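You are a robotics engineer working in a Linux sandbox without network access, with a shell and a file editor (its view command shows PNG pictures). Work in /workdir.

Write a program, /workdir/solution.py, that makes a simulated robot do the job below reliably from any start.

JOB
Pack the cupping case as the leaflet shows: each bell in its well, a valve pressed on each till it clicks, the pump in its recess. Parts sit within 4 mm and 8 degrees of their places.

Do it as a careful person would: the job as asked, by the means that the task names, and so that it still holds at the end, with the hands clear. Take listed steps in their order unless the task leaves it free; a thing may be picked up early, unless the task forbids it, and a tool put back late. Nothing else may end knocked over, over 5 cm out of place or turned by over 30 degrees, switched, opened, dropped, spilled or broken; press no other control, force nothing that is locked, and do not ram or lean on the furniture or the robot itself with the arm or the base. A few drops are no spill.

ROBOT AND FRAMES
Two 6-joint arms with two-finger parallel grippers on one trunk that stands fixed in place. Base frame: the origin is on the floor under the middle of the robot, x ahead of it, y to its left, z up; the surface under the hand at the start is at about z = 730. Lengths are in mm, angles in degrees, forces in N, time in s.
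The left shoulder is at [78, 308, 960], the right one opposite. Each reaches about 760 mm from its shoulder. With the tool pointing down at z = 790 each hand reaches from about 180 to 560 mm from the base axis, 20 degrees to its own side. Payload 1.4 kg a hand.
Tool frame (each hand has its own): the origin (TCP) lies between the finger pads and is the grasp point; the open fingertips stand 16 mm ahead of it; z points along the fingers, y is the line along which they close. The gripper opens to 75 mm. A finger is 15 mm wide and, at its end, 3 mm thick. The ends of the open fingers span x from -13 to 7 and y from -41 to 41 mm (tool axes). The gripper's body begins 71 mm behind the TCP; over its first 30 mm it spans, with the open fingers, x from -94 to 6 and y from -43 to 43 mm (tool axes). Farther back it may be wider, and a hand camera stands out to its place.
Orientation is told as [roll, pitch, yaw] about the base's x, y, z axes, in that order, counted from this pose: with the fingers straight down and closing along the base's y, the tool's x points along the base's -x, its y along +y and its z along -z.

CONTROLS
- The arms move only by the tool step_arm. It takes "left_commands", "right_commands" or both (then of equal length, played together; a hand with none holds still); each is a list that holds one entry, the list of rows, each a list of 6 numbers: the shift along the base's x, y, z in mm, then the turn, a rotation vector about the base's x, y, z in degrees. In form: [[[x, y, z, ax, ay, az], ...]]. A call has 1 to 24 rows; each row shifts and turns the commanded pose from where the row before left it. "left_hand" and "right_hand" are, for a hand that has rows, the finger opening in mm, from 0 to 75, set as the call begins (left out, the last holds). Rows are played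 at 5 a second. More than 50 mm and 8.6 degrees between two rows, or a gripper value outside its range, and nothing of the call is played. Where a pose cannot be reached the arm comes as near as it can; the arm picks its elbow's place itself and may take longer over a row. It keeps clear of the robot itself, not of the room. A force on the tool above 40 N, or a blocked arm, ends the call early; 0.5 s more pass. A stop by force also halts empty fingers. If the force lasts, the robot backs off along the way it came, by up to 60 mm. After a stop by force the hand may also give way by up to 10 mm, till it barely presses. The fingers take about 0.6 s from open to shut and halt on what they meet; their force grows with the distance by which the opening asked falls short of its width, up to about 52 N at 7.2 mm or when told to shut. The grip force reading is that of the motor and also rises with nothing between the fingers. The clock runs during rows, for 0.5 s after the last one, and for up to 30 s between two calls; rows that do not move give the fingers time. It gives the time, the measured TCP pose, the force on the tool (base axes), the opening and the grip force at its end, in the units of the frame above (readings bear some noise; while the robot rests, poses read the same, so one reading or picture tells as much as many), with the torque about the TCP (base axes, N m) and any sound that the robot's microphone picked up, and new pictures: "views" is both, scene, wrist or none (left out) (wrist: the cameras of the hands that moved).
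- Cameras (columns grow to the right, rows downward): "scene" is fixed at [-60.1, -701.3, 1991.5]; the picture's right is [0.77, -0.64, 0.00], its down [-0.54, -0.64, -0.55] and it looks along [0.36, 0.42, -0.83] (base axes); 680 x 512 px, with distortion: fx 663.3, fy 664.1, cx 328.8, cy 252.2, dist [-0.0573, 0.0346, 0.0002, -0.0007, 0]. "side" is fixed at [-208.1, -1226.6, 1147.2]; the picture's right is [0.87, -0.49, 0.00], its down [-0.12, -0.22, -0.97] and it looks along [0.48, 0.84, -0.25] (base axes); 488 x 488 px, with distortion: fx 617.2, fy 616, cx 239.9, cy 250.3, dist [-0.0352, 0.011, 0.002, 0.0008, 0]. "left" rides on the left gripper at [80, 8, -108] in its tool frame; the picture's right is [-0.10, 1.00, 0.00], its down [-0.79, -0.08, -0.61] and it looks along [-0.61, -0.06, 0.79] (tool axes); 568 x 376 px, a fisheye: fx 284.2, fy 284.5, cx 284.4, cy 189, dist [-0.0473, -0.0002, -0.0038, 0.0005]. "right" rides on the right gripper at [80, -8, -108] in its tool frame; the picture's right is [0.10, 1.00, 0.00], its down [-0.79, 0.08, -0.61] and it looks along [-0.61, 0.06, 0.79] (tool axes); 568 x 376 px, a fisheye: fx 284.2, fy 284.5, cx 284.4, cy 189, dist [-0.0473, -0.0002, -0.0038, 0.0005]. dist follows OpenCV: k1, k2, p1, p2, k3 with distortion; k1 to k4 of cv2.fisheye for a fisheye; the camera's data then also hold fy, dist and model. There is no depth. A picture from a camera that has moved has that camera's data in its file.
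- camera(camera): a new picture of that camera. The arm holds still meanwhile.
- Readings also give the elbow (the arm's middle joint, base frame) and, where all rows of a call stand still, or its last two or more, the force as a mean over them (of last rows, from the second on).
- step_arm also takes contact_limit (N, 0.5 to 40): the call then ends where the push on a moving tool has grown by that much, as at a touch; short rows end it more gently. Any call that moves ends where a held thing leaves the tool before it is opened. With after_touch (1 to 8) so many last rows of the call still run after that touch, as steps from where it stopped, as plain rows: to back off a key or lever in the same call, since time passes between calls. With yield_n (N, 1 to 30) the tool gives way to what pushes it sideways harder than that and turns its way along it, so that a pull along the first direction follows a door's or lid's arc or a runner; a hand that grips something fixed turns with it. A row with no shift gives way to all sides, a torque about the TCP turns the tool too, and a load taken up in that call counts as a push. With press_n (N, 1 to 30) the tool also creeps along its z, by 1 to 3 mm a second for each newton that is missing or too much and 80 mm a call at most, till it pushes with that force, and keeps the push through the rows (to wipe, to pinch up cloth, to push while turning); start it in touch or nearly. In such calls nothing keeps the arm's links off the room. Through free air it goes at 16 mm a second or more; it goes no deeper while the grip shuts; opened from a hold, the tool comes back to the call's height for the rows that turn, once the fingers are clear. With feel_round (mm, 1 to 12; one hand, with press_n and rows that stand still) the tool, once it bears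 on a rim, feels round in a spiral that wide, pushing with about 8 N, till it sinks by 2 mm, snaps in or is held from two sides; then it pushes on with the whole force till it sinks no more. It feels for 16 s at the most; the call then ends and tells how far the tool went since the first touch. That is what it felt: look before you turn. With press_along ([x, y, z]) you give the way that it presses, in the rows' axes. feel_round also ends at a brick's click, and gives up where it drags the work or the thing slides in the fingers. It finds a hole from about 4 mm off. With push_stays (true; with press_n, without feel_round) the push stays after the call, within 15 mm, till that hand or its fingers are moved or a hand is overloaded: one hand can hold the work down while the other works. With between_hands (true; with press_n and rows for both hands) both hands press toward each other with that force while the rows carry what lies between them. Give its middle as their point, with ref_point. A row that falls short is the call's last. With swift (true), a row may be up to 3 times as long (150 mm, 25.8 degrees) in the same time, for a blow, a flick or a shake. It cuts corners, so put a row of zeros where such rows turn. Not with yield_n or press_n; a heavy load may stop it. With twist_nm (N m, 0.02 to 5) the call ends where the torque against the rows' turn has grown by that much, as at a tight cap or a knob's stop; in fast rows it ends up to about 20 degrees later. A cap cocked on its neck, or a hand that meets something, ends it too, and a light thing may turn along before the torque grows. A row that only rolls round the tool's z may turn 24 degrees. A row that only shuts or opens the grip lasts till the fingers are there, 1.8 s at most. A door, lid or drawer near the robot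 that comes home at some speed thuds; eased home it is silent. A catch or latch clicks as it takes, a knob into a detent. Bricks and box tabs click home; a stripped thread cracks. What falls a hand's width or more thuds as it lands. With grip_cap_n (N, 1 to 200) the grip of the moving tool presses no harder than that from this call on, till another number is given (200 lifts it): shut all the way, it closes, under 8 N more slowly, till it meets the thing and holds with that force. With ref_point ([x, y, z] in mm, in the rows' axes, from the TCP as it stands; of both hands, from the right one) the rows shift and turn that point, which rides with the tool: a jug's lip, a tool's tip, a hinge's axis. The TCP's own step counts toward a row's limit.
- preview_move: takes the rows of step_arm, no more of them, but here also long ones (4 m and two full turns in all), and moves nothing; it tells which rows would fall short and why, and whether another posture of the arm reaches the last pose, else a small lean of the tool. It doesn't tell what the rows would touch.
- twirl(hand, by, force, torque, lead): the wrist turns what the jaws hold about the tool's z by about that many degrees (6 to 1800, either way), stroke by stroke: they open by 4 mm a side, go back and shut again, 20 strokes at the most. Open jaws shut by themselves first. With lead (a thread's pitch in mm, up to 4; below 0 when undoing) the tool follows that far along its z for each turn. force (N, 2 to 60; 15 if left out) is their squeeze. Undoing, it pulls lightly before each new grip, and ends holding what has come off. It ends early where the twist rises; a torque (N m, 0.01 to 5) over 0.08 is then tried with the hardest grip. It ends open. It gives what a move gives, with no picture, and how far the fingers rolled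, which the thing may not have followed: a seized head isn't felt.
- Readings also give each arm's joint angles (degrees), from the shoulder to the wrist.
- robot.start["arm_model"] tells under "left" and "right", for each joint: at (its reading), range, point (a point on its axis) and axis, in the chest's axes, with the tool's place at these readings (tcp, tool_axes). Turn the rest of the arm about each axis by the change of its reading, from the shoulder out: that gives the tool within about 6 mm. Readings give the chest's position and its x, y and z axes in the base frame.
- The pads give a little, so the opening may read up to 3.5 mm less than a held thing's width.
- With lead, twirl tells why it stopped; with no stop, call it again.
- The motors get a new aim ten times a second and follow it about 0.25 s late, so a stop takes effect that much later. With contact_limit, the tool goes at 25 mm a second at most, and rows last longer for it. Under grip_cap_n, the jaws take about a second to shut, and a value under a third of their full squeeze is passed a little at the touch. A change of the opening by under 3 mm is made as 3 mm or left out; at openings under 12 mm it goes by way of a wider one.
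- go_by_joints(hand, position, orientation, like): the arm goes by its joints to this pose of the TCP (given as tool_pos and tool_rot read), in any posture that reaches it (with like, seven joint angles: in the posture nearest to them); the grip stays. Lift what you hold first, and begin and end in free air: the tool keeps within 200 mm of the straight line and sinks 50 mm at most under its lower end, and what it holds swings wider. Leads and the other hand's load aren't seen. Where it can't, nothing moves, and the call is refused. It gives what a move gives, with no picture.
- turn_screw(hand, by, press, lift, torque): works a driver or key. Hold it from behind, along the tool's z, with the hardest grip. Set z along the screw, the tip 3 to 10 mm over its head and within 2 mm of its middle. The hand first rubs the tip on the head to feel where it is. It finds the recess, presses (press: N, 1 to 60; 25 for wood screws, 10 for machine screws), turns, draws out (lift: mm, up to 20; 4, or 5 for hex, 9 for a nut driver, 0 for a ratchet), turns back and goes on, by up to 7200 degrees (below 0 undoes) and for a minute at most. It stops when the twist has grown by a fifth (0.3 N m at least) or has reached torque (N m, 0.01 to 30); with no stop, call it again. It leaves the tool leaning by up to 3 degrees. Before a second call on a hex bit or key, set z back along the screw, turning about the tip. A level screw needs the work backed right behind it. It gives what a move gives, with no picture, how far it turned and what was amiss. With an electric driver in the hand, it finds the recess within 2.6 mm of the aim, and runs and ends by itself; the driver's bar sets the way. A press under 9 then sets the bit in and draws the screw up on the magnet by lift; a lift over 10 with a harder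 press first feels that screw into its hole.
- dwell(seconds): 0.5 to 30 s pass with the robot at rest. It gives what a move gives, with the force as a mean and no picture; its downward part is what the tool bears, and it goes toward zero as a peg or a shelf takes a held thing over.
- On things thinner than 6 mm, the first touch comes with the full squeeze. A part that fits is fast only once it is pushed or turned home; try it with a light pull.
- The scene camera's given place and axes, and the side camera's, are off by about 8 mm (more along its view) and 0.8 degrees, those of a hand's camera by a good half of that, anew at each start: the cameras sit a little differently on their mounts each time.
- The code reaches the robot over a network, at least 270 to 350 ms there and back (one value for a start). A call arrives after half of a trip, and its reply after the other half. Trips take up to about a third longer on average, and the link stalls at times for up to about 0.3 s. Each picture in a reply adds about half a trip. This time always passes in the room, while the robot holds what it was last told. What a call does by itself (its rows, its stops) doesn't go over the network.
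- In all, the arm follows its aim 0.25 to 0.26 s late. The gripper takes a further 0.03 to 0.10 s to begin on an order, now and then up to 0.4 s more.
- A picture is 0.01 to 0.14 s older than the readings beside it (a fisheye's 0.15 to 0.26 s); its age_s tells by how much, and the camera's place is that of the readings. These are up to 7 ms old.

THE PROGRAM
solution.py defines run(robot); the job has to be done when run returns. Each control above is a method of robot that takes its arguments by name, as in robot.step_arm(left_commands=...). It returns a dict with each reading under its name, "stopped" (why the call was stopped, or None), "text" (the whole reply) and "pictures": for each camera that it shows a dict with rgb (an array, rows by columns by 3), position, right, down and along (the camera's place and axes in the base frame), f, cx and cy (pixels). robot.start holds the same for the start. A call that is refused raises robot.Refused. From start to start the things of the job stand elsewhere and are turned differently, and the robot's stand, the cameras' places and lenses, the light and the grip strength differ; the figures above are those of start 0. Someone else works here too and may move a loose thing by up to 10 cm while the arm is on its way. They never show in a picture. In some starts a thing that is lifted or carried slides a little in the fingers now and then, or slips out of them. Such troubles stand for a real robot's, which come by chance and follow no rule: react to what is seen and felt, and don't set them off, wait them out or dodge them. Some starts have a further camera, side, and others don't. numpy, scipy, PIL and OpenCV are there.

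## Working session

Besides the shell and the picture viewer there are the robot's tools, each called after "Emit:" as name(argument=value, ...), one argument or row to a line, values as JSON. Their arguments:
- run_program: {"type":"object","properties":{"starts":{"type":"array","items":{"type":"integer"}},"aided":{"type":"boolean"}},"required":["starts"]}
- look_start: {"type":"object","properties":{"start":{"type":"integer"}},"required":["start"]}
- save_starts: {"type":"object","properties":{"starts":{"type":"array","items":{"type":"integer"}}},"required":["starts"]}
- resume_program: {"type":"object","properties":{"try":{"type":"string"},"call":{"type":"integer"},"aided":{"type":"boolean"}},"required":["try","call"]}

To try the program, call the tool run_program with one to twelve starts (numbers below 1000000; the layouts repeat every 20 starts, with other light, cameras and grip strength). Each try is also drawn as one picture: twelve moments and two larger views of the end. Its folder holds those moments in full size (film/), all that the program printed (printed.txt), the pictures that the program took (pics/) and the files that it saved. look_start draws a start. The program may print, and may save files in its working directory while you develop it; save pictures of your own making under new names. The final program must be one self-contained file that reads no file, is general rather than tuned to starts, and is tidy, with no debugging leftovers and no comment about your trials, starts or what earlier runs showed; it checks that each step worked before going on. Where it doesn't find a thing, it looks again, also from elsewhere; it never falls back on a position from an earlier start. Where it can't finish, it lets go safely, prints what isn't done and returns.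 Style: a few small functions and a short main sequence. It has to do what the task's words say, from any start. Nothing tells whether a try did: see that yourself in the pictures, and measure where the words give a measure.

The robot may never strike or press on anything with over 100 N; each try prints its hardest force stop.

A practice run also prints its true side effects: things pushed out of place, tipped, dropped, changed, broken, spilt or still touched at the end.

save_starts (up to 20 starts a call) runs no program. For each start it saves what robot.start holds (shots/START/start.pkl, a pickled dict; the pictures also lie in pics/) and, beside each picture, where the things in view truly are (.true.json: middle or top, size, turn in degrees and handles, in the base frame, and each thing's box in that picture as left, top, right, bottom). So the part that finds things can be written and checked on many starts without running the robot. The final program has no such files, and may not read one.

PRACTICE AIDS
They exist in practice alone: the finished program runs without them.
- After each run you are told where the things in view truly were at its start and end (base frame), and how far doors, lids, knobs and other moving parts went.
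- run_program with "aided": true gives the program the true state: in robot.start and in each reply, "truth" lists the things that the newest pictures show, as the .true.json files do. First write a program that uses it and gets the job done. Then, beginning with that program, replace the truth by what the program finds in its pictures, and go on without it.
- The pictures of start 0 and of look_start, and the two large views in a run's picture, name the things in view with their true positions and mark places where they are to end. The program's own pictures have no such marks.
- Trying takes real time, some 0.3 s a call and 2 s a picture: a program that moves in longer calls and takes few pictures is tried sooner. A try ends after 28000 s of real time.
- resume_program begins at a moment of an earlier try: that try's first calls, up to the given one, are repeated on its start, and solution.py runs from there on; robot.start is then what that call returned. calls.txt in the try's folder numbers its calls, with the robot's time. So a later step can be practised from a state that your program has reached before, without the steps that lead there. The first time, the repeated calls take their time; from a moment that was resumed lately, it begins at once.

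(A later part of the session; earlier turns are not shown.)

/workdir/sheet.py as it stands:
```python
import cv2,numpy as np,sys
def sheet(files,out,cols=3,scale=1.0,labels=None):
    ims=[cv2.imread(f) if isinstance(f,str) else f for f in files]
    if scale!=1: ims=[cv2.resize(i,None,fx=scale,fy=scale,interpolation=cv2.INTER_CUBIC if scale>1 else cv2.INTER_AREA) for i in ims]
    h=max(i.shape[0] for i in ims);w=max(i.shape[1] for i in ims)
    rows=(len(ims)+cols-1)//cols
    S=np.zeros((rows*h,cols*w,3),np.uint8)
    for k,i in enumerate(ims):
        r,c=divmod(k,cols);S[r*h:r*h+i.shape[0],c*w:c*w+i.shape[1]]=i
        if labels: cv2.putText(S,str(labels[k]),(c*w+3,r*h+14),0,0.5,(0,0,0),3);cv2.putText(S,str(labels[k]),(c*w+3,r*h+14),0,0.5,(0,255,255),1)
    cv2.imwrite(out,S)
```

View /workdir/v/s0.png

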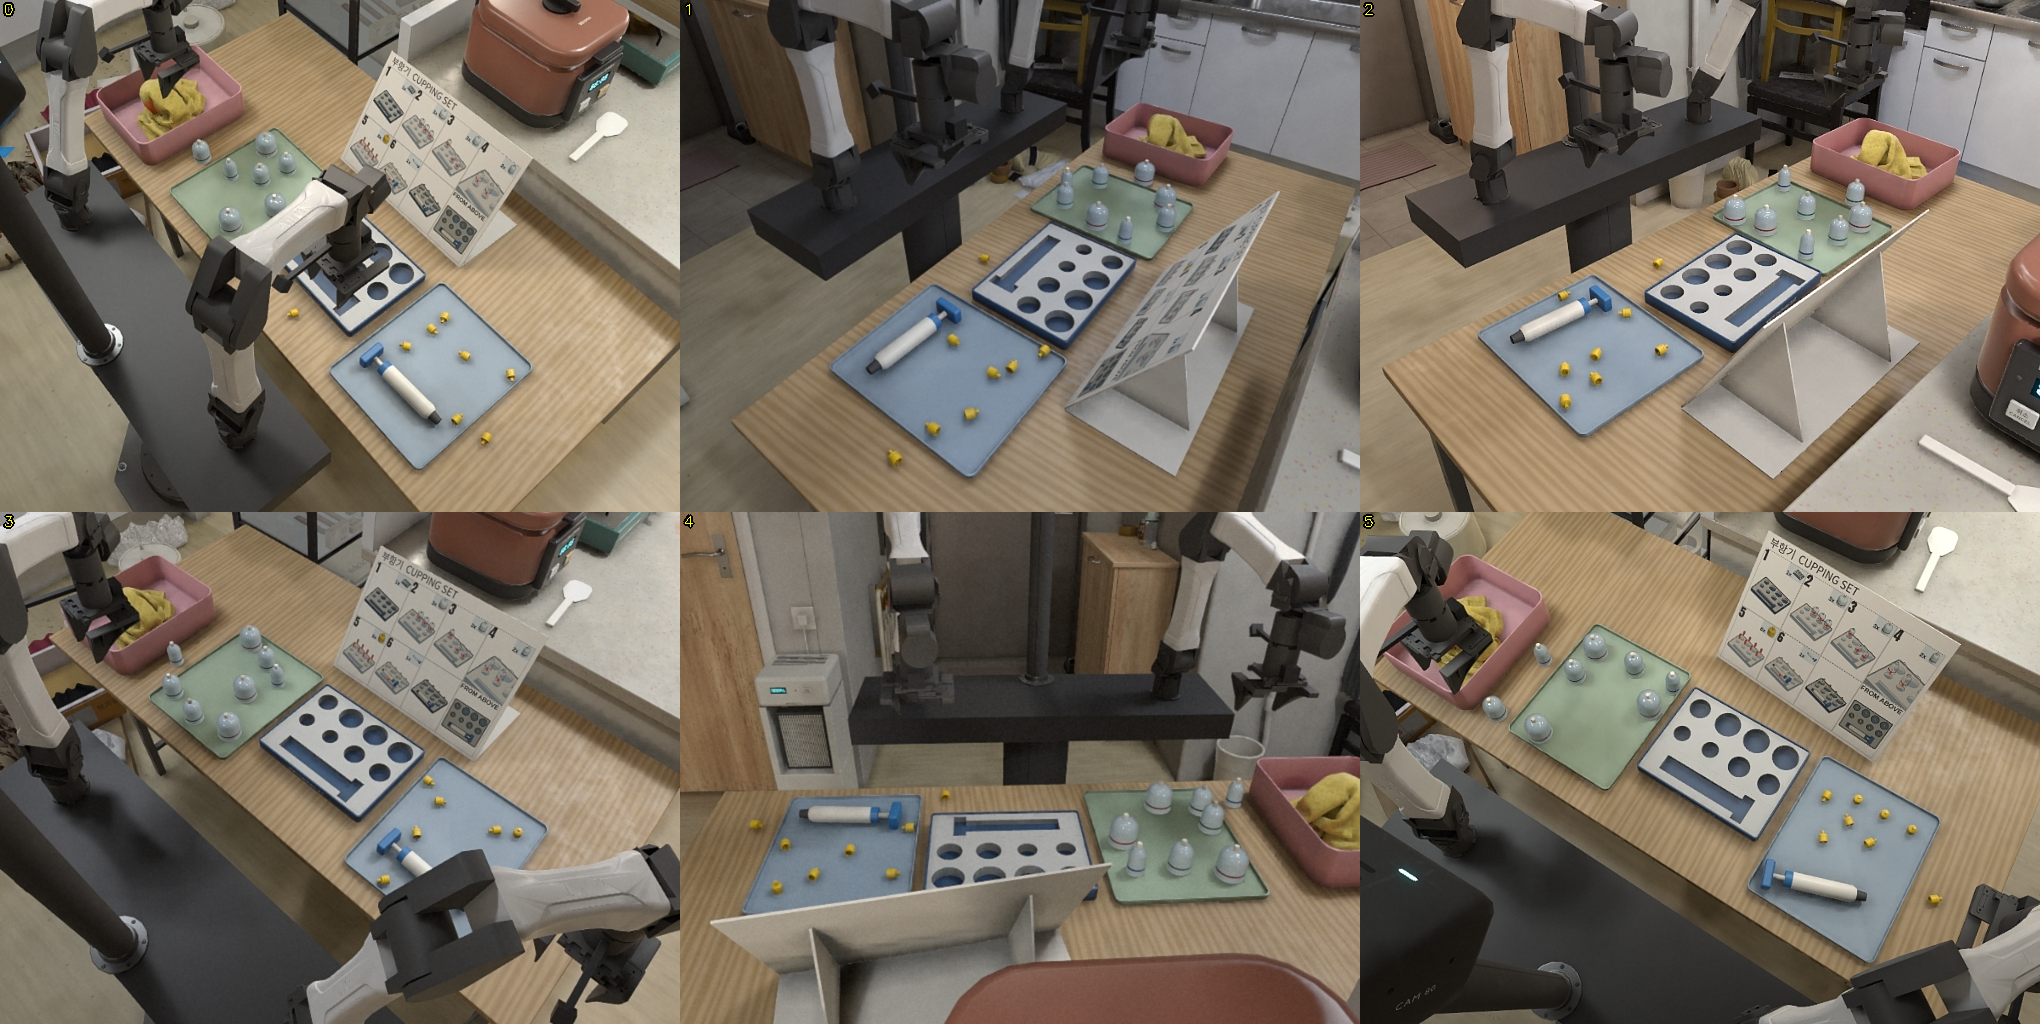

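View /workdir/v/s6.png

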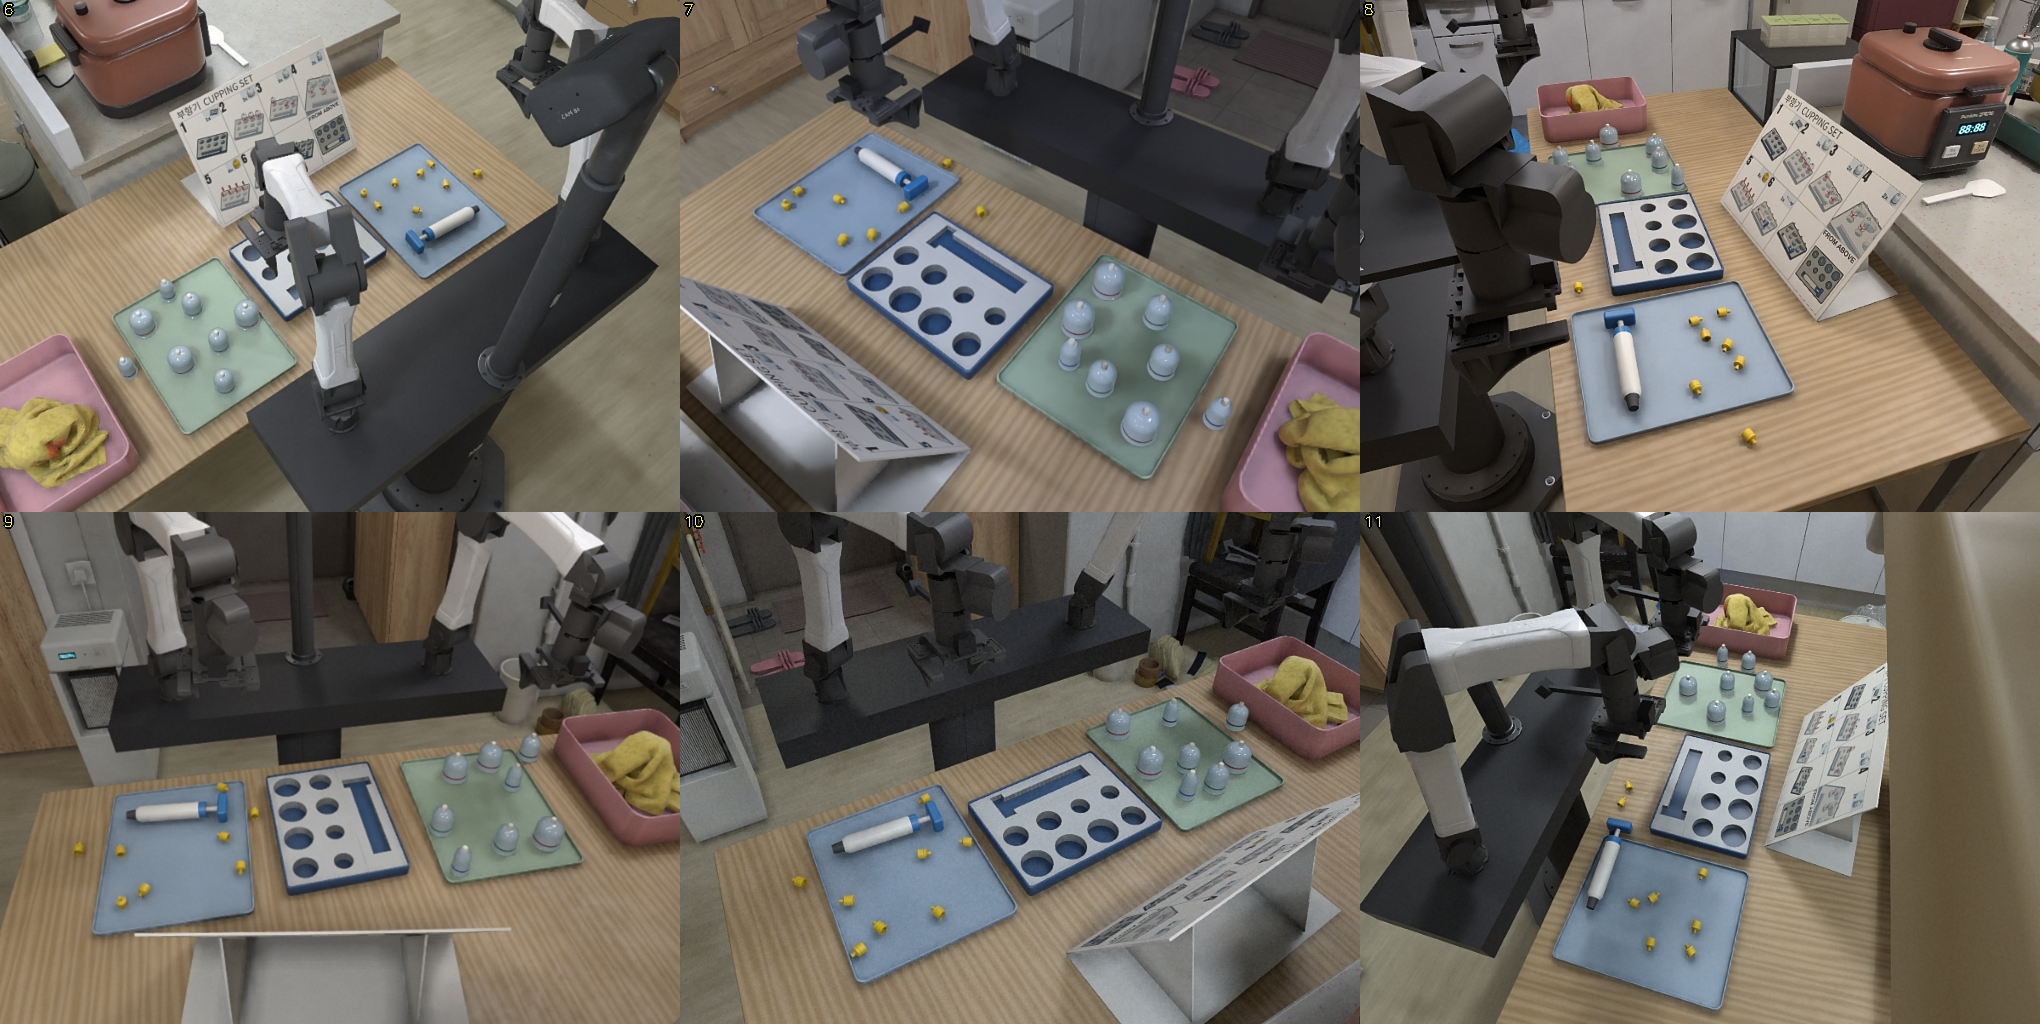

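View /workdir/v/s12.png

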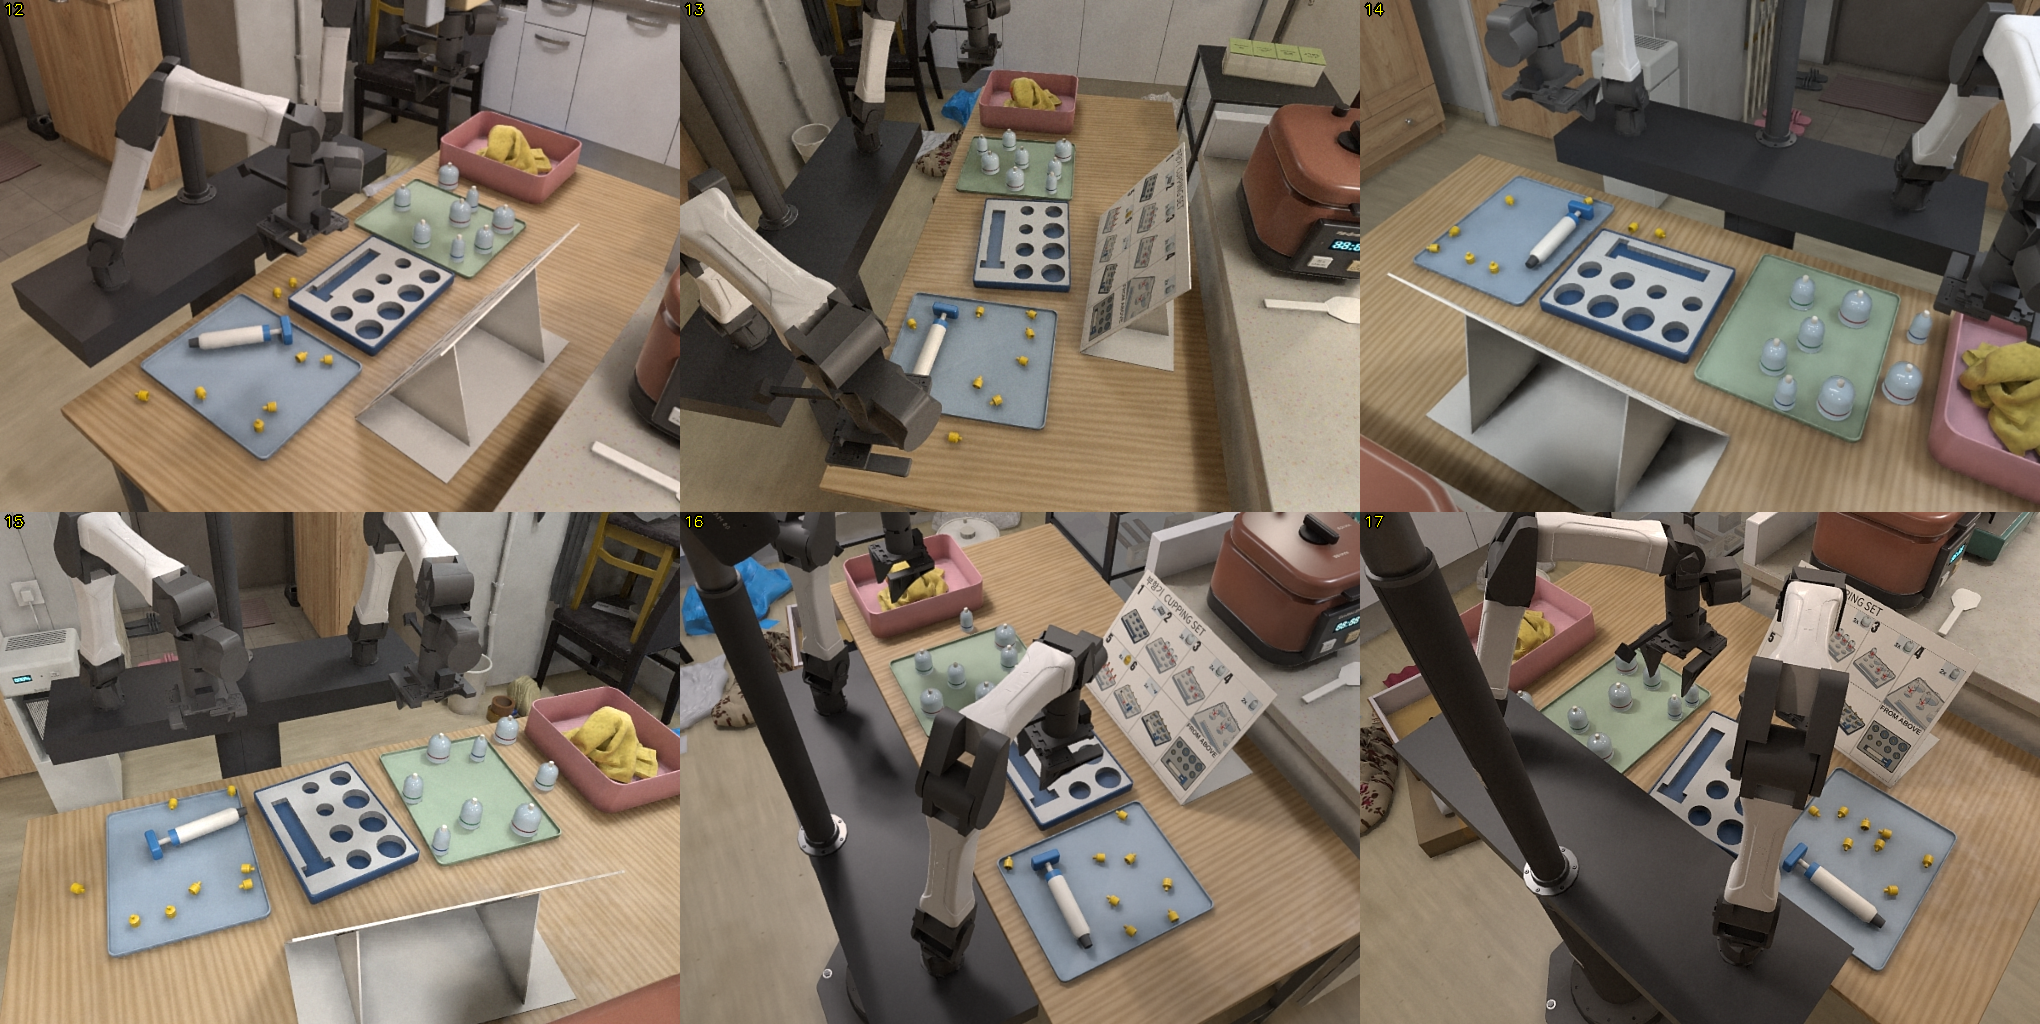

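```bash
cd /workdir; cat > solution.py <<'E'
import numpy as np, os, sys, pickle, time
from scipy.spatial.transform import Rotation as Rot
R0=np.diag([-1.,1.,-1.])
def rpy(r,p,y): return Rot.from_euler('xyz',[r,p,y],degrees=True).as_matrix()@R0
class Arm:
    def __init__(s,robot,h):
        s.r=robot;s.h=h;s.last=robot.start
        s.p=np.array(robot.start[h+'_tool_pos'],float);s.R=rpy(*robot.start[h+'_tool_rot'])
    def go(s,p,R,hand=None,views='none',settle=2,**k):
        p=np.array(p,float);d=p-s.p;w=Rot.from_matrix(R@s.R.T).as_rotvec(degrees=True)
        n=int(max(1,np.ceil(np.linalg.norm(d)/35),np.ceil(np.linalg.norm(w)/7)))
        rows=[list(np.r_[d,w]/n)]*n+[[0.]*6]*settle
        a={s.h+'_commands':[rows]}
        if hand is not None:a[s.h+'_hand']=hand
        o=s.r.step_arm(views=views,**a,**k)
        s.p=p;s.R=R;s.last=o
        print('cmd',p.round(1),'got',o[s.h+'_tool_pos'],o[s.h+'_tool_rot'],o[s.h+'_ft_force'],o[s.h+'_joint angles'],o['stopped'],o['t'])
        return o
def run(robot):
    print(os.getcwd(),os.listdir('.'),__file__, os.cpu_count())
    print([m for m in dir(robot) if not m.startswith('_')])
    r=Arm(robot,'right');l=Arm(robot,'left')
    o=r.go([480,-100,950],rpy(0,0,0),views='wrist');print(o['text'],list(o))
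    r.go([520,-100,930],rpy(0,-35,0),views='wrist')
    r.go([600,-170,930],rpy(0,-35,0),views='wrist')
    r.go([600,-30,930],rpy(0,-35,0),views='wrist')
    r.go([600,-170,860],rpy(0,-35,0),views='wrist')
    r.go([600,-30,860],rpy(0,-35,0),views='wrist')
    r.go([480,-100,850],rpy(0,0,0),views='wrist')
    r.go([442,-334,850],rpy(0,0,0),views='wrist')
    r.go([442,-334,790],rpy(0,0,0),views='wrist')
    r.go([521,-427,780],rpy(0,0,0),views='wrist')
    r.go([521,-427,800],rpy(0,0,0),hand=0,views='wrist',settle=5)
    r.go([521,-427,800],rpy(0,0,0),hand=17,views='both',settle=5)
    l.go([450,200,900],rpy(0,0,0),views='wrist')
    l.go([450,119,840],rpy(0,0,0),views='wrist')
    l.go([345,154,830],rpy(0,0,0),views='both')
E
```

```text
(no output)
```

Emit:
run_program(
  starts=[0],
  aided=true,
)

```text
start 0: the program ran to its end; ended at 35 s after 15 calls; force stops 0; side effects: none; picture: runs/003_start0/film.png
truly, at the start (base frame, mm): cupping case middle [480.0, -100.0, 744.0], turned -90.0 degrees; medium cupping bell middle [480.0, 218.0, 766.0], turned -10.0 degrees; large cupping bell middle [345.0, 154.0, 766.0], turned 147.0 degrees; large cupping bell middle [550.0, 291.0, 766.0], turned 0.0 degrees; large cupping bell middle [450.0, 119.0, 766.0], turned 0.0 degrees; small cupping bell middle [548.0, 93.0, 766.0], turned -124.0 degrees; small cupping bell middle [432.0, 278.0, 766.0], turned -17.0 degrees; medium cupping bell middle [550.0, 205.0, 766.0], turned 0.0 degrees; medium cupping bell middle [412.0, 378.0, 762.0], turned -72.0 degrees; hand pump middle [376.0, -398.0, 750.0], turned 92.0 degrees; cup valve middle [551.0, -341.0, 742.0], turned -69.0 degrees; cup valve middle [442.0, -334.0, 742.0], turned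 -146.0 degrees; cup valve middle [521.0, -427.0, 742.0], turned -167.0 degrees; cup valve middle [562.0, -521.0, 743.0], turned 145.0 degrees; cup valve middle [311.0, -124.0, 738.0], turned 160.0 degrees; cup valve middle [512.0, -346.0, 743.0], turned -178.0 degrees
truly, at the end (base frame, mm): cupping case middle [480.0, -100.0, 744.0], turned -90.0 degrees; medium cupping bell middle [480.0, 218.0, 766.0], turned -10.0 degrees; large cupping bell middle [345.0, 154.0, 766.0], turned 147.0 degrees; large cupping bell middle [550.0, 291.0, 766.0], turned 0.0 degrees; large cupping bell middle [450.0, 119.0, 766.0], turned 0.0 degrees; small cupping bell middle [548.0, 93.0, 766.0], turned -124.0 degrees; small cupping bell middle [432.0, 278.0, 766.0], turned -17.0 degrees; medium cupping bell middle [550.0, 205.0, 766.0], turned 0.0 degrees; medium cupping bell middle [412.0, 378.0, 762.0], turned -72.0 degrees; hand pump middle [376.0, -398.0, 750.0], turned 92.0 degrees; cup valve middle [551.0, -341.0, 742.0], turned -69.0 degrees; cup valve middle [442.0, -334.0, 742.0], turned -146.0 degrees; cup valve middle [521.0, -427.0, 742.0], turned -167.0 degrees; cup valve middle [562.0, -521.0, 743.0], turned 145.0 degrees; cup valve middle [311.0, -124.0, 738.0], turned 160.0 degrees; cup valve middle [512.0, -346.0, 743.0], turned -178.0 degrees
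-0.1, -0.1, 960.0]
chest axes: [[1.0, 0.0, 0.0], [0.0, 1.0, 0.0], [0.0, 0.0, 1.0]] ['stopped', 'text', 't', 'left_tool_pos', 'left_tool_rot', 'left_ft_force', 'left_ft_torque', 'left_gripper_width', 'left_grasp_force', 'left_joint angles', 'left_elbow', 'right_tool_pos', 'right_tool_rot', 'right_ft_force', 'right_ft_torque', 'right_gripper_width', 'right_grasp_force', 'right_joint angles', 'right_elbow', 'right hand out of reach, approached as far as the arm can', "right joints allow a turn about the tool's z of", 'chest position', 'chest axes', 'truth', 'pictures']
cmd [ 520. -100.  930.] got [480.9, -132.3, 936.1] [0.1, -35.0, -0.1] [2.4, 0.4, 0.9] [24.8, 20.2, 0.0, 94.5, 32.9, 103.9, 20.9] None 4.3
cmd [ 600. -170.  930.] got [559.1, -202.0, 937.5] [-0.1, -35.6, -0.1] [-3.7, -0.5, -0.5] [12.7, 31.0, 0.0, 78.9, 35.2, 97.4, 10.4] None 6.5
cmd [600. -30. 930.] got [558.8, -64.6, 937.7] [0.1, -35.4, 0.3] [-4.1, -1.6, -0.7] [28.2, 44.9, 0.0, 55.6, 47.4, 105.6, 23.3] None 8.7
cmd [ 600. -170.  860.] got [558.9, -203.2, 864.1] [-0.3, -34.8, 0.0] [3.2, 0.8, -0.2] [12.5, 35.4, 0.0, 88.8, 21.7, 97.4, 10.4] None 11.1
cmd [600. -30. 860.] got [561.1, -63.8, 869.8] [0.1, -35.4, 0.3] [-4.6, -2.1, 0.0] [28.1, 46.8, 0.0, 67.8, 33.2, 105.6, 23.3] None 13.4
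cmd [ 480. -100.  850.] got [442.1, -131.8, 856.2] [-0.1, -0.4, 0.1] [5.9, 2.0, 0.3] [21.6, 45.7, 0.0, 68.9, 65.1, 90.2, 21.5] None 15.9
cmd [ 442. -334.  850.] got [402.8, -367.7, 857.1] [-0.2, 0.1, -0.1] [-1.0, 0.1, -1.2] [-9.9, 31.2, 0.0, 93.1, 55.8, 90.2, -9.8] None 18.7
cmd [ 442. -334.  790.] got [404.4, -367.8, 800.4] [-0.3, -0.5, 0.0] [0.0, 0.4, 1.2] [-9.8, 36.4, 0.0, 98.8, 44.3, 90.2, -9.8] None 20.5
cmd [ 521. -427.  780.] got [481.0, -460.5, 790.9] [-0.3, -0.3, -0.1] [-5.3, 1.9, 0.8] [-19.0, 59.1, 0.0, 59.4, 61.1, 90.2, -18.9] None 22.7
cmd [ 521. -427.  800.] got [481.5, -460.5, 805.2] [0.3, 0.3, -0.2] [-2.9, 1.6, -0.6] [-19.1, 59.3, 0.0, 55.8, 65.4, 89.9, -18.9] None 24.9
cmd [ 521. -427.  800.] got [481.8, -460.4, 805.4] [0.3, 0.2, -0.3] [0.7, -0.3, 0.2] [-19.1, 59.2, 0.0, 55.8, 65.3, 89.8, -18.9] None 27.2
cmd [450. 200. 900.] got [449.1, 200.0, 901.5] [-0.1, -0.4, -0.2] [-4.3, 1.8, -1.6] [13.0, 40.4, 0.0, 67.7, 71.5, 90.0, 12.8] None 30.4
cmd [450. 119. 840.] got [449.3, 118.7, 841.7] [-0.2, -0.1, -0.1] [2.7, -1.0, 0.8] [22.6, 49.8, 0.0, 65.0, 65.0, 89.8, 22.6] None 32.4
cmd [345. 154. 830.] got [345.8, 154.2, 829.4] [0.0, 0.4, 0.0] [2.8, -0.9, 0.2] [23.8, 27.7, 0.0, 105.7, 47.0, 89.8, 23.8] None 34.6
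```

```bash
cd /workdir; ls runs/003_start0 runs/003_start0/pics; head -c 2500 runs/003_start0/printed.txt; cat runs/003_start0/calls.txt | cut -c1-200
```

```text
runs/003_start0:
calls.txt
film
film.png
pics
printed.txt
solution.py

runs/003_start0/pics:
000_left.json
000_left.png
000_right.json
000_right.png
000_scene.json
000_scene.png
000_side.json
000_side.png
001_right.json
001_right.png
002_right.json
002_right.png
003_right.json
003_right.png
005_right.json
005_right.png
006_right.json
006_right.png
007_right.json
007_right.png
009_right.json
009_right.png
010_right.json
010_right.png
012_right.json
012_right.png
013_right.json
013_right.png
014_right.json
014_right.png
016_right.json
016_right.png
016_scene.json
016_scene.png
017_left.json
017_left.png
018_left.json
018_left.png
020_left.json
020_left.png
020_scene.json
020_scene.png
/workdir/runs/003_start0 ['.link', 'solution.py', 'printed.txt', 'pics'] solution.py 2
['Refused', 'start']
cmd [ 480. -100.  950.] got [438.4, -133.0, 959.0] [0.4, -0.1, 0.1] [-10.1, -5.4, -2.8] [21.4, 45.0, 0.0, 46.8, 88.1, 89.6, 21.4] None 1.9
t: 1.9
left_tool_pos: [371.2, 456.4, 950.2]
left_tool_rot: [0.9, -0.1, 0.1]
left_ft_force: [-0.4, 0.2, 0.6]
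left_ft_torque: [0.0, -0.02, -0.02]
left_gripper_width: 74.9
left_grasp_force: 0.0
left_joint angles: [-23.4, 25.6, 0.0, 79.9, 74.0, 90.7, -23.4]
left_elbow: [182.9, 353.1, 1198.1]
right_tool_pos: [438.4, -133.0, 959.0]
right_tool_rot: [0.4, -0.1, 0.1]
right_ft_force: [-10.1, -5.4, -2.8]
right_ft_torque: [0.02, -0.06, 0.02]
right_gripper_width: 74.9
right_grasp_force: 0.0
right_joint angles: [21.4, 45.0, 0.0, 46.8, 88.1, 89.6, 21.4]
right_elbow: [252.1, -223.9, 1147.1]
right hand out of reach, approached as far as the arm can: row 6 (row 6: joint 4 at its end (1 is at the shoulder); short by 21.0 mm and 0.0 degrees)
right joints allow a turn about the tool's z of: [90.0, -140.0]
chest position: [-0.1, -0.1, 960.0]
chest axes: [[1.0, 0.0, 0.0], [0.0, 1.0, 0.0], [0.0, 0.0, 1.0]] ['stopped', 'text', 't', 'left_tool_pos', 'left_tool_rot', 'left_ft_force', 'left_ft_torque', 'left_gripper_width', 'left_grasp_force', 'left_joint angles', 'left_elbow', 'right_tool_pos', 'right_tool_rot', 'right_ft_force', 'right_ft_torque', 'right_gripper_width', 'right_grasp_force', 'right_joint angles', 'right_elbow', 'right hand out of reach, approached as far as the arm can', "right joints allow a turn about the tool's z of", 'chest position', 'chest axes', 'truth', 'pictures']
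cmd [ 520. -100.  930.] got [480.9, -132.3, 936.1] [0.1, -35.0, -0.1] [2.4, 0.4, 0.9] [24.8, 20.2, 0.0, 94.5, 32.9, 103.9, 20.9] None 4.3
cmd [ 600. -170.  930.] got [559.1, -202.0, 937.5] [-0.1, -35.6, -0.1] [-3.7, -0.5, -0.5] [12.7, 31.0, 0.0, 78.9, 35.2, 97.4, 10.4] None 6.5
cmd [600. -30. 930.] got [558.8, -64.6, 937.7] [0.1, -35.4, 0.3] [-4.1, -1.6, -0.7] [28.2, 44.9, 0.0, 55.6, 47.4, 105.6, 23.3] None 8.7
cmd [ 600. -170.  860.] got [558.9, -203.2, 864.1] [-0.3, -34.8, 0.0] [3.2, 0.8, -0.2] [12.5, 35.4, 0.0, 88.8, 21.7, 97.4, 10.4] None 11.1
cmd [600. -30. 860.] got [561.1, -63.8, 869.8] [0.1, -35.4, 0.3] [-4.6, -2.1, 0.0] [28.1, 46.8, 0.0, 67.8, 33.2, 105.6, 23.3] None 13.4
cmd [ 480. -100.  850.] got [442.1, -131.8, 856.2] [-0.1, -0.4, 0.1] [5.9, 2.0, 0.3] [21.6, 45.7, 0.0, 68.9, 65.1, 90.2, 21.5] None 15.9
cmd [ 442. -334.  850.] got [402.8, -3671 1.9 s step_arm
2 4.3 s step_arm
3 6.5 s step_arm
4 8.7 s step_arm
5 11.1 s step_arm
6 13.4 s step_arm
7 15.9 s step_arm
8 18.7 s step_arm
9 20.5 s step_arm
10 22.7 s step_arm
11 24.9 s step_arm
12 27.2 s step_arm
13 30.4 s step_arm
14 32.4 s step_arm
15 34.6 s step_arm
```

```bash
cd /workdir; python3 -c "
from sheet import *
P='runs/003_start0/pics/'
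sheet([cv2.rotate(cv2.imread(P+f'{i:03d}_right.png'),cv2.ROTATE_180) for i in (3,5,6,7)],'v/a.png',2,1.7)
sheet([cv2.imread(P+f+'.png') for f in ('009_right','010_right','012_right','013_right','014_right','016_right','017_left','018_left','020_left')],'v/b.png',3,1.2)
"
```

```text
(no output)
```

View /workdir/v/a.png

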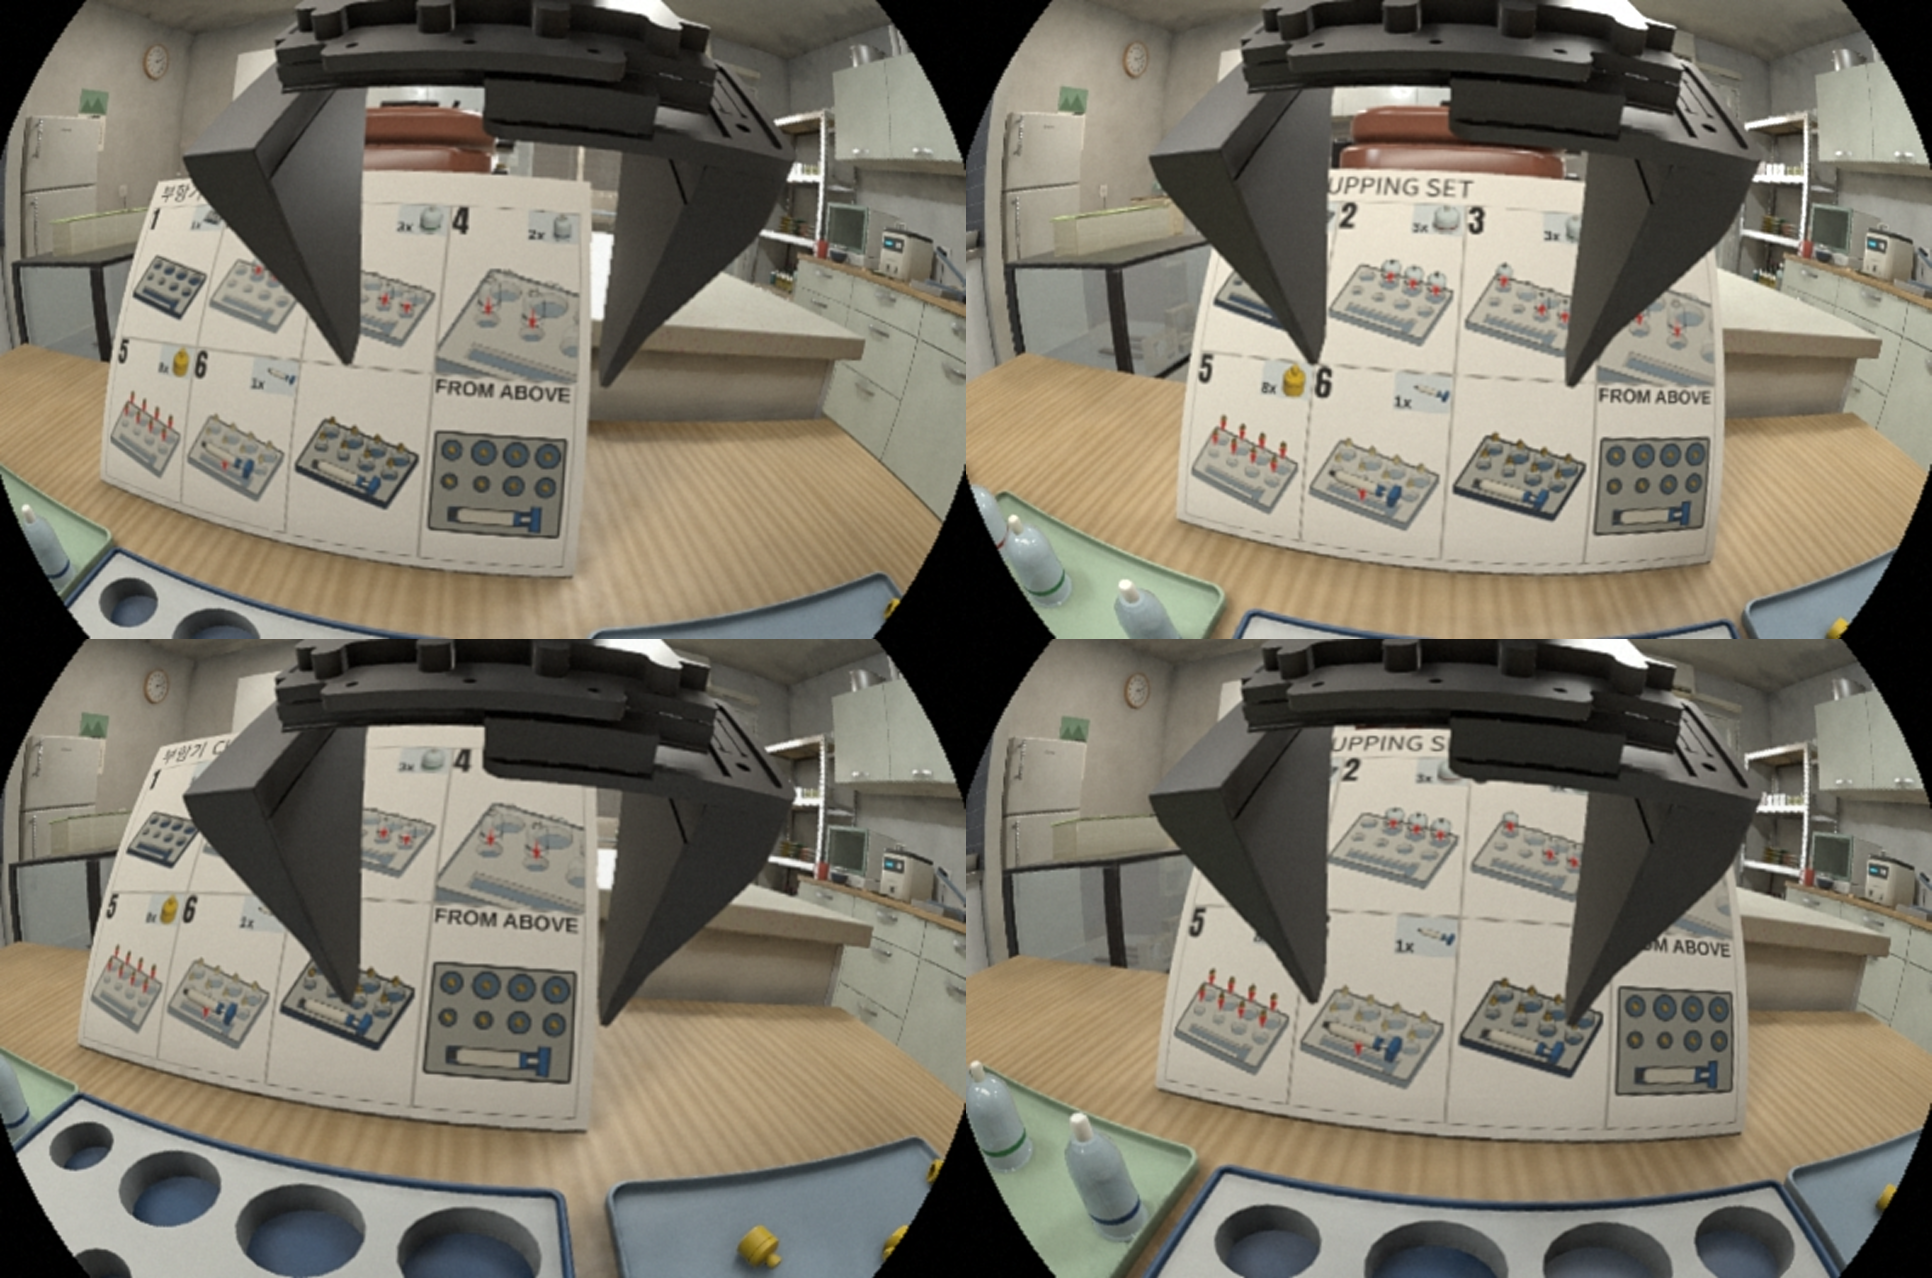

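View /workdir/v/b.png

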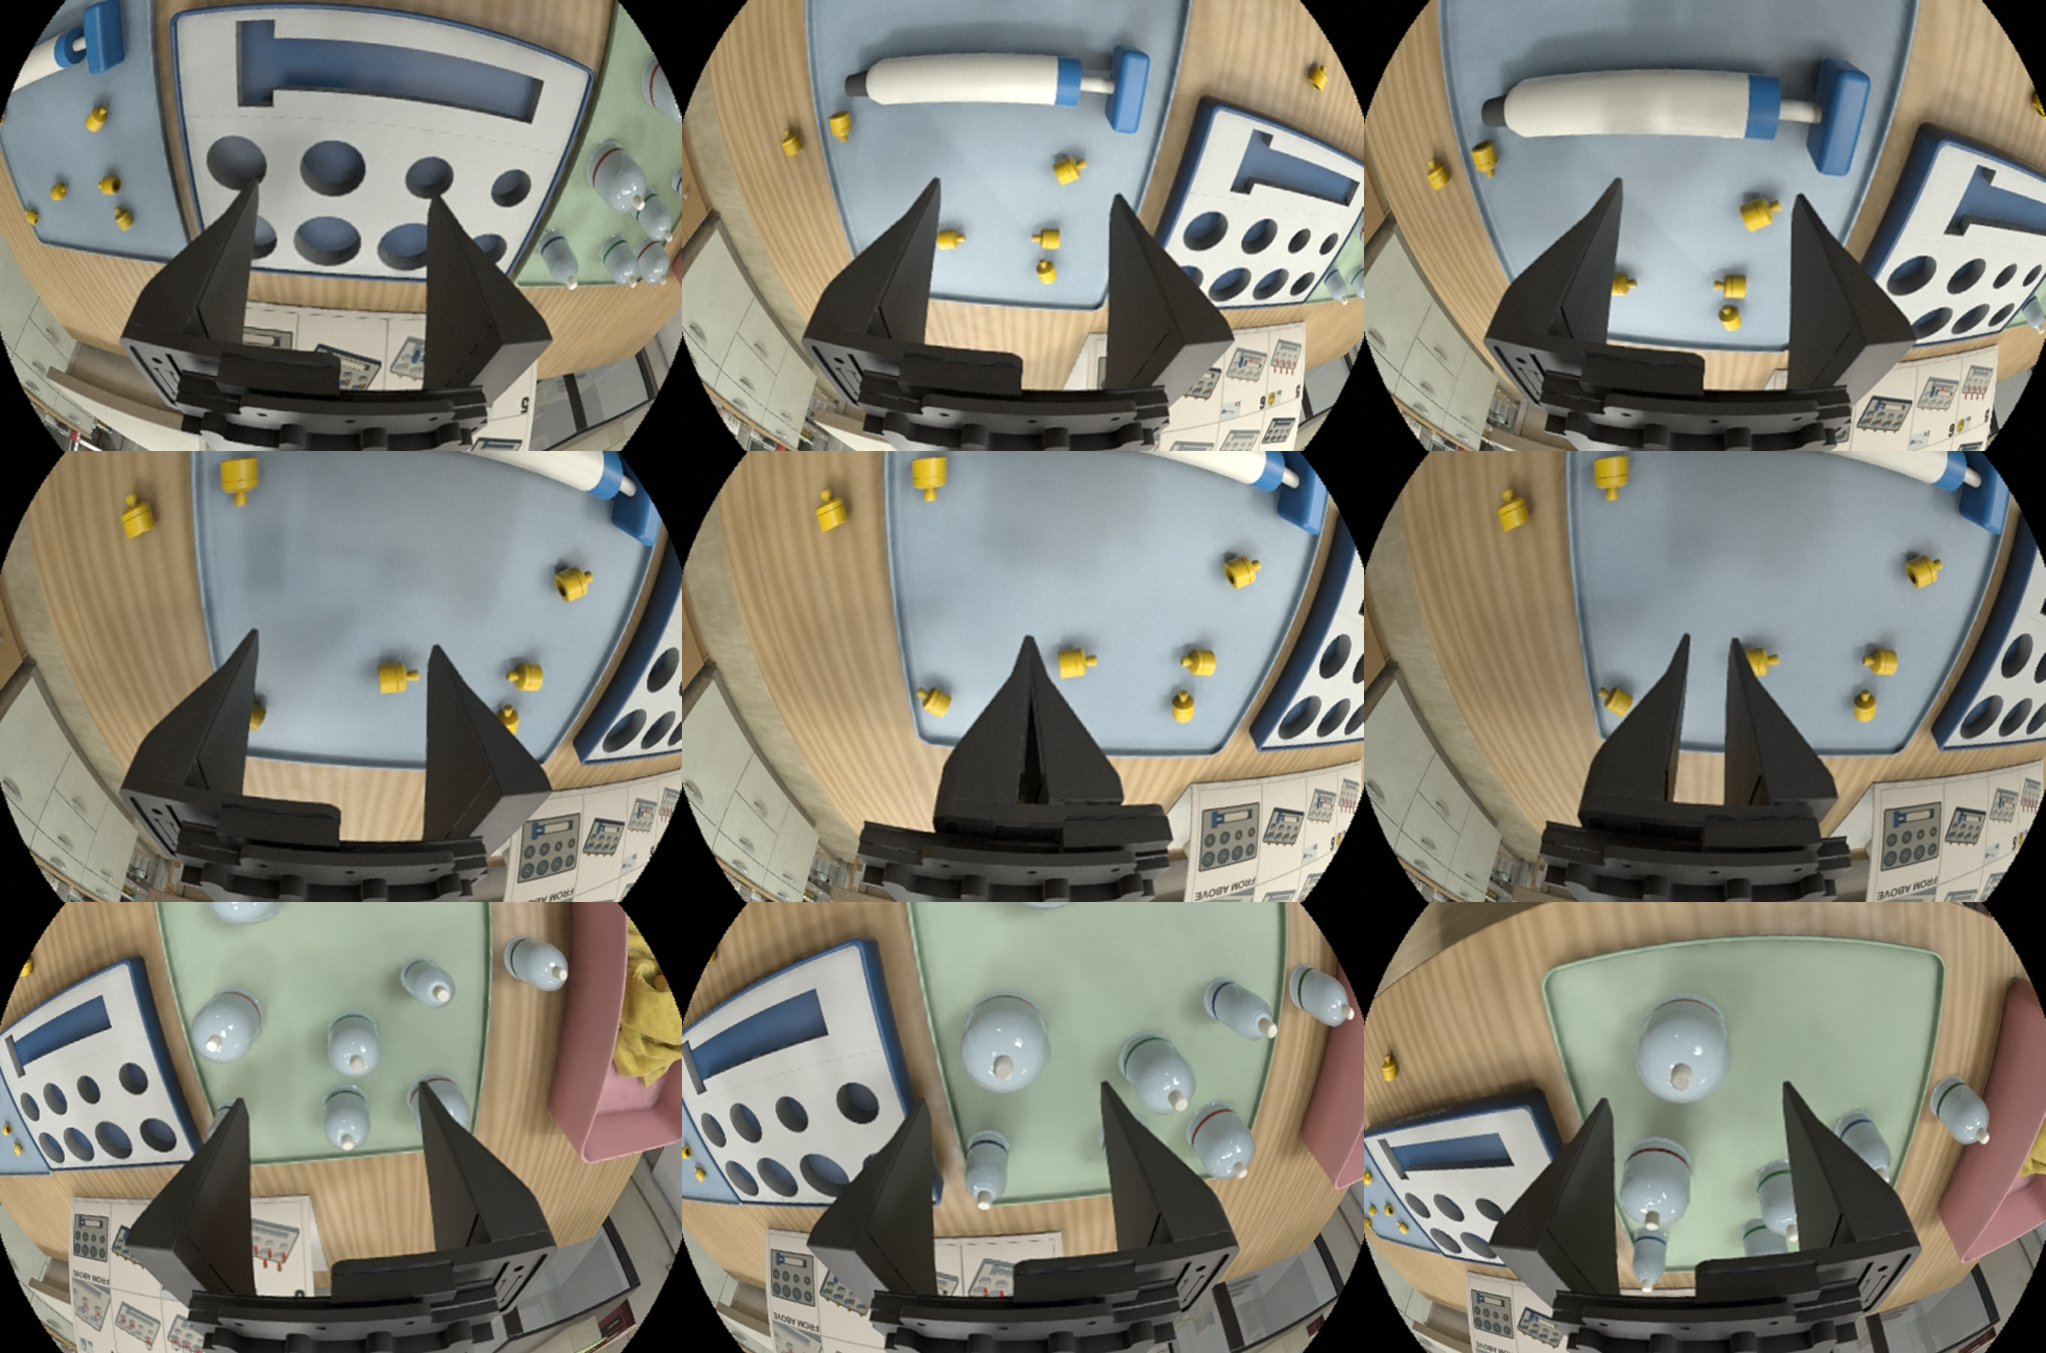

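```bash
cd /workdir; cat > kin.py <<'E'
import numpy as np, cv2
from scipy.spatial.transform import Rotation as Rot
DOWN=np.diag([-1.,1.,-1.])
def rpy(r,p,y): return Rot.from_euler('xyz',[r,p,y],degrees=True).as_matrix()@DOWN
def pose(R,p):
    T=np.eye(4);T[:3,:3]=R;T[:3,3]=p;return T
inv=np.linalg.inv
J=[0,1,3,4,5,6]
def fk_model(m,q,chest=(0,0,960)):
    T=np.eye(4)
    for j in J:
        R=Rot.from_rotvec(np.array(m['axis'][j])/np.linalg.norm(m['axis'][j])*np.radians(q[j]-m['at'][j])).as_matrix()
        p=np.array(m['point'][j]);T=T@pose(R,p-R@p)
    T=T@pose(np.array(m['tool_axes']).T,m['tcp']);T[:3,3]+=chest
    return T
E
python3 - <<'E'
import pickle,sys
sys.path.insert(0,'/workdir')
from kin import *
np.set_printoptions(precision=2,suppress=True,linewidth=150)
for s in (0,1,5,8):
  d=pickle.load(open(f'/workdir/shots/{s}/start.pkl','rb'))
  for h in ('left','right'):
    m=d['arm_model'][h]
    # move to canonical q
    q=[0,0,0,90,90,90,0]
    T=np.eye(4);out=[]
    for j in J:
        out.append(np.r_[(T@np.r_[m['point'][j],1])[:3],T[:3,:3]@m['axis'][j]])
        R=Rot.from_rotvec(np.array(m['axis'][j])/np.linalg.norm(m['axis'][j])*np.radians(q[j]-m['at'][j])).as_matrix()
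        p=np.array(m['point'][j]);T=T@pose(R,p-R@p)
    if s==0: print(h);print(np.array(out))
    print(fk_model(m,q)[:3].ravel(), m['range'] if s==0 else '')
m=pickle.load(open(f'/workdir/shots/0/start.pkl','rb'))['arm_model']['right']
print(fk_model(m,[28.1, 46.8, 0.0, 67.8, 33.2, 105.6, 23.3]),[561.1, -63.8, 869.8])
print(fk_model(m,[-19.1, 59.3, 0.0, 55.8, 65.4, 89.9, -18.9]),[481.5, -460.5, 805.2])
E
```

```text
left
[[ 60.   300.   -40.9    0.     0.    -1.  ]
 [ 80.02 299.93   0.    -0.     1.     0.  ]
 [ 79.93 299.97 264.    -0.     1.    -0.  ]
 [325.01 299.95 324.02  -0.     1.    -0.  ]
 [364.45 300.03 250.     1.     0.    -0.  ]
 [325.   300.   214.71  -0.     0.     1.  ]]
[  -1.     -0.      0.    280.99   -0.      1.     -0.    300.02   -0.     -0.     -1.   1043.7 ] [[-148.0, 173.0], [-88.0, 118.0], [0.0, 0.0], [2.0, 175.0], [-88.0, 88.0], [2.0, 178.0], [-118.0, 118.0]]
right
[[  60.   -300.    -40.9     0.      0.      1.  ]
 [  80.04 -299.96    0.     -0.      1.      0.  ]
 [  79.99 -300.02  263.96   -0.      1.      0.  ]
 [ 324.98 -299.92  324.     -0.      1.      0.  ]
 [ 364.49 -300.03  249.99   -1.     -0.     -0.  ]
 [ 324.96 -299.95  214.7     0.      0.     -1.  ]]
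[  -1.     -0.      0.    281.02   -0.      1.      0.   -299.98   -0.      0.     -1.   1043.68] [[-148.0, 173.0], [-88.0, 118.0], [0.0, 0.0], [2.0, 175.0], [-88.0, 88.0], [2.0, 178.0], [-118.0, 118.0]]
[  -1.     -0.     -0.    281.04   -0.      1.      0.    300.      0.      0.     -1.   1043.72] 
[  -1.     -0.      0.    281.05   -0.      1.     -0.   -299.99   -0.     -0.     -1.   1043.71] 
[  -1.      0.      0.    281.05    0.      1.     -0.    300.     -0.     -0.     -1.   1043.71] 
[  -1.     -0.      0.    280.96   -0.      1.      0.   -300.01   -0.      0.     -1.   1043.73] 
[  -1.     -0.      0.    281.04   -0.      1.      0.    300.     -0.      0.     -1.   1043.7 ] 
[  -1.      0.      0.    280.97    0.      1.      0.   -299.96   -0.      0.     -1.   1043.69] 
[[ -0.82  -0.01   0.58 561.23]
 [ -0.     1.     0.   -64.04]
 [ -0.58   0.    -0.82 869.68]
 [  0.     0.     0.     1.  ]] [561.1, -63.8, 869.8]
[[  -1.      0.     -0.01  481.28]
 [   0.      1.      0.   -460.6 ]
 [   0.01    0.     -1.    805.29]
 [   0.      0.      0.      1.  ]] [481.5, -460.5, 805.2]
```

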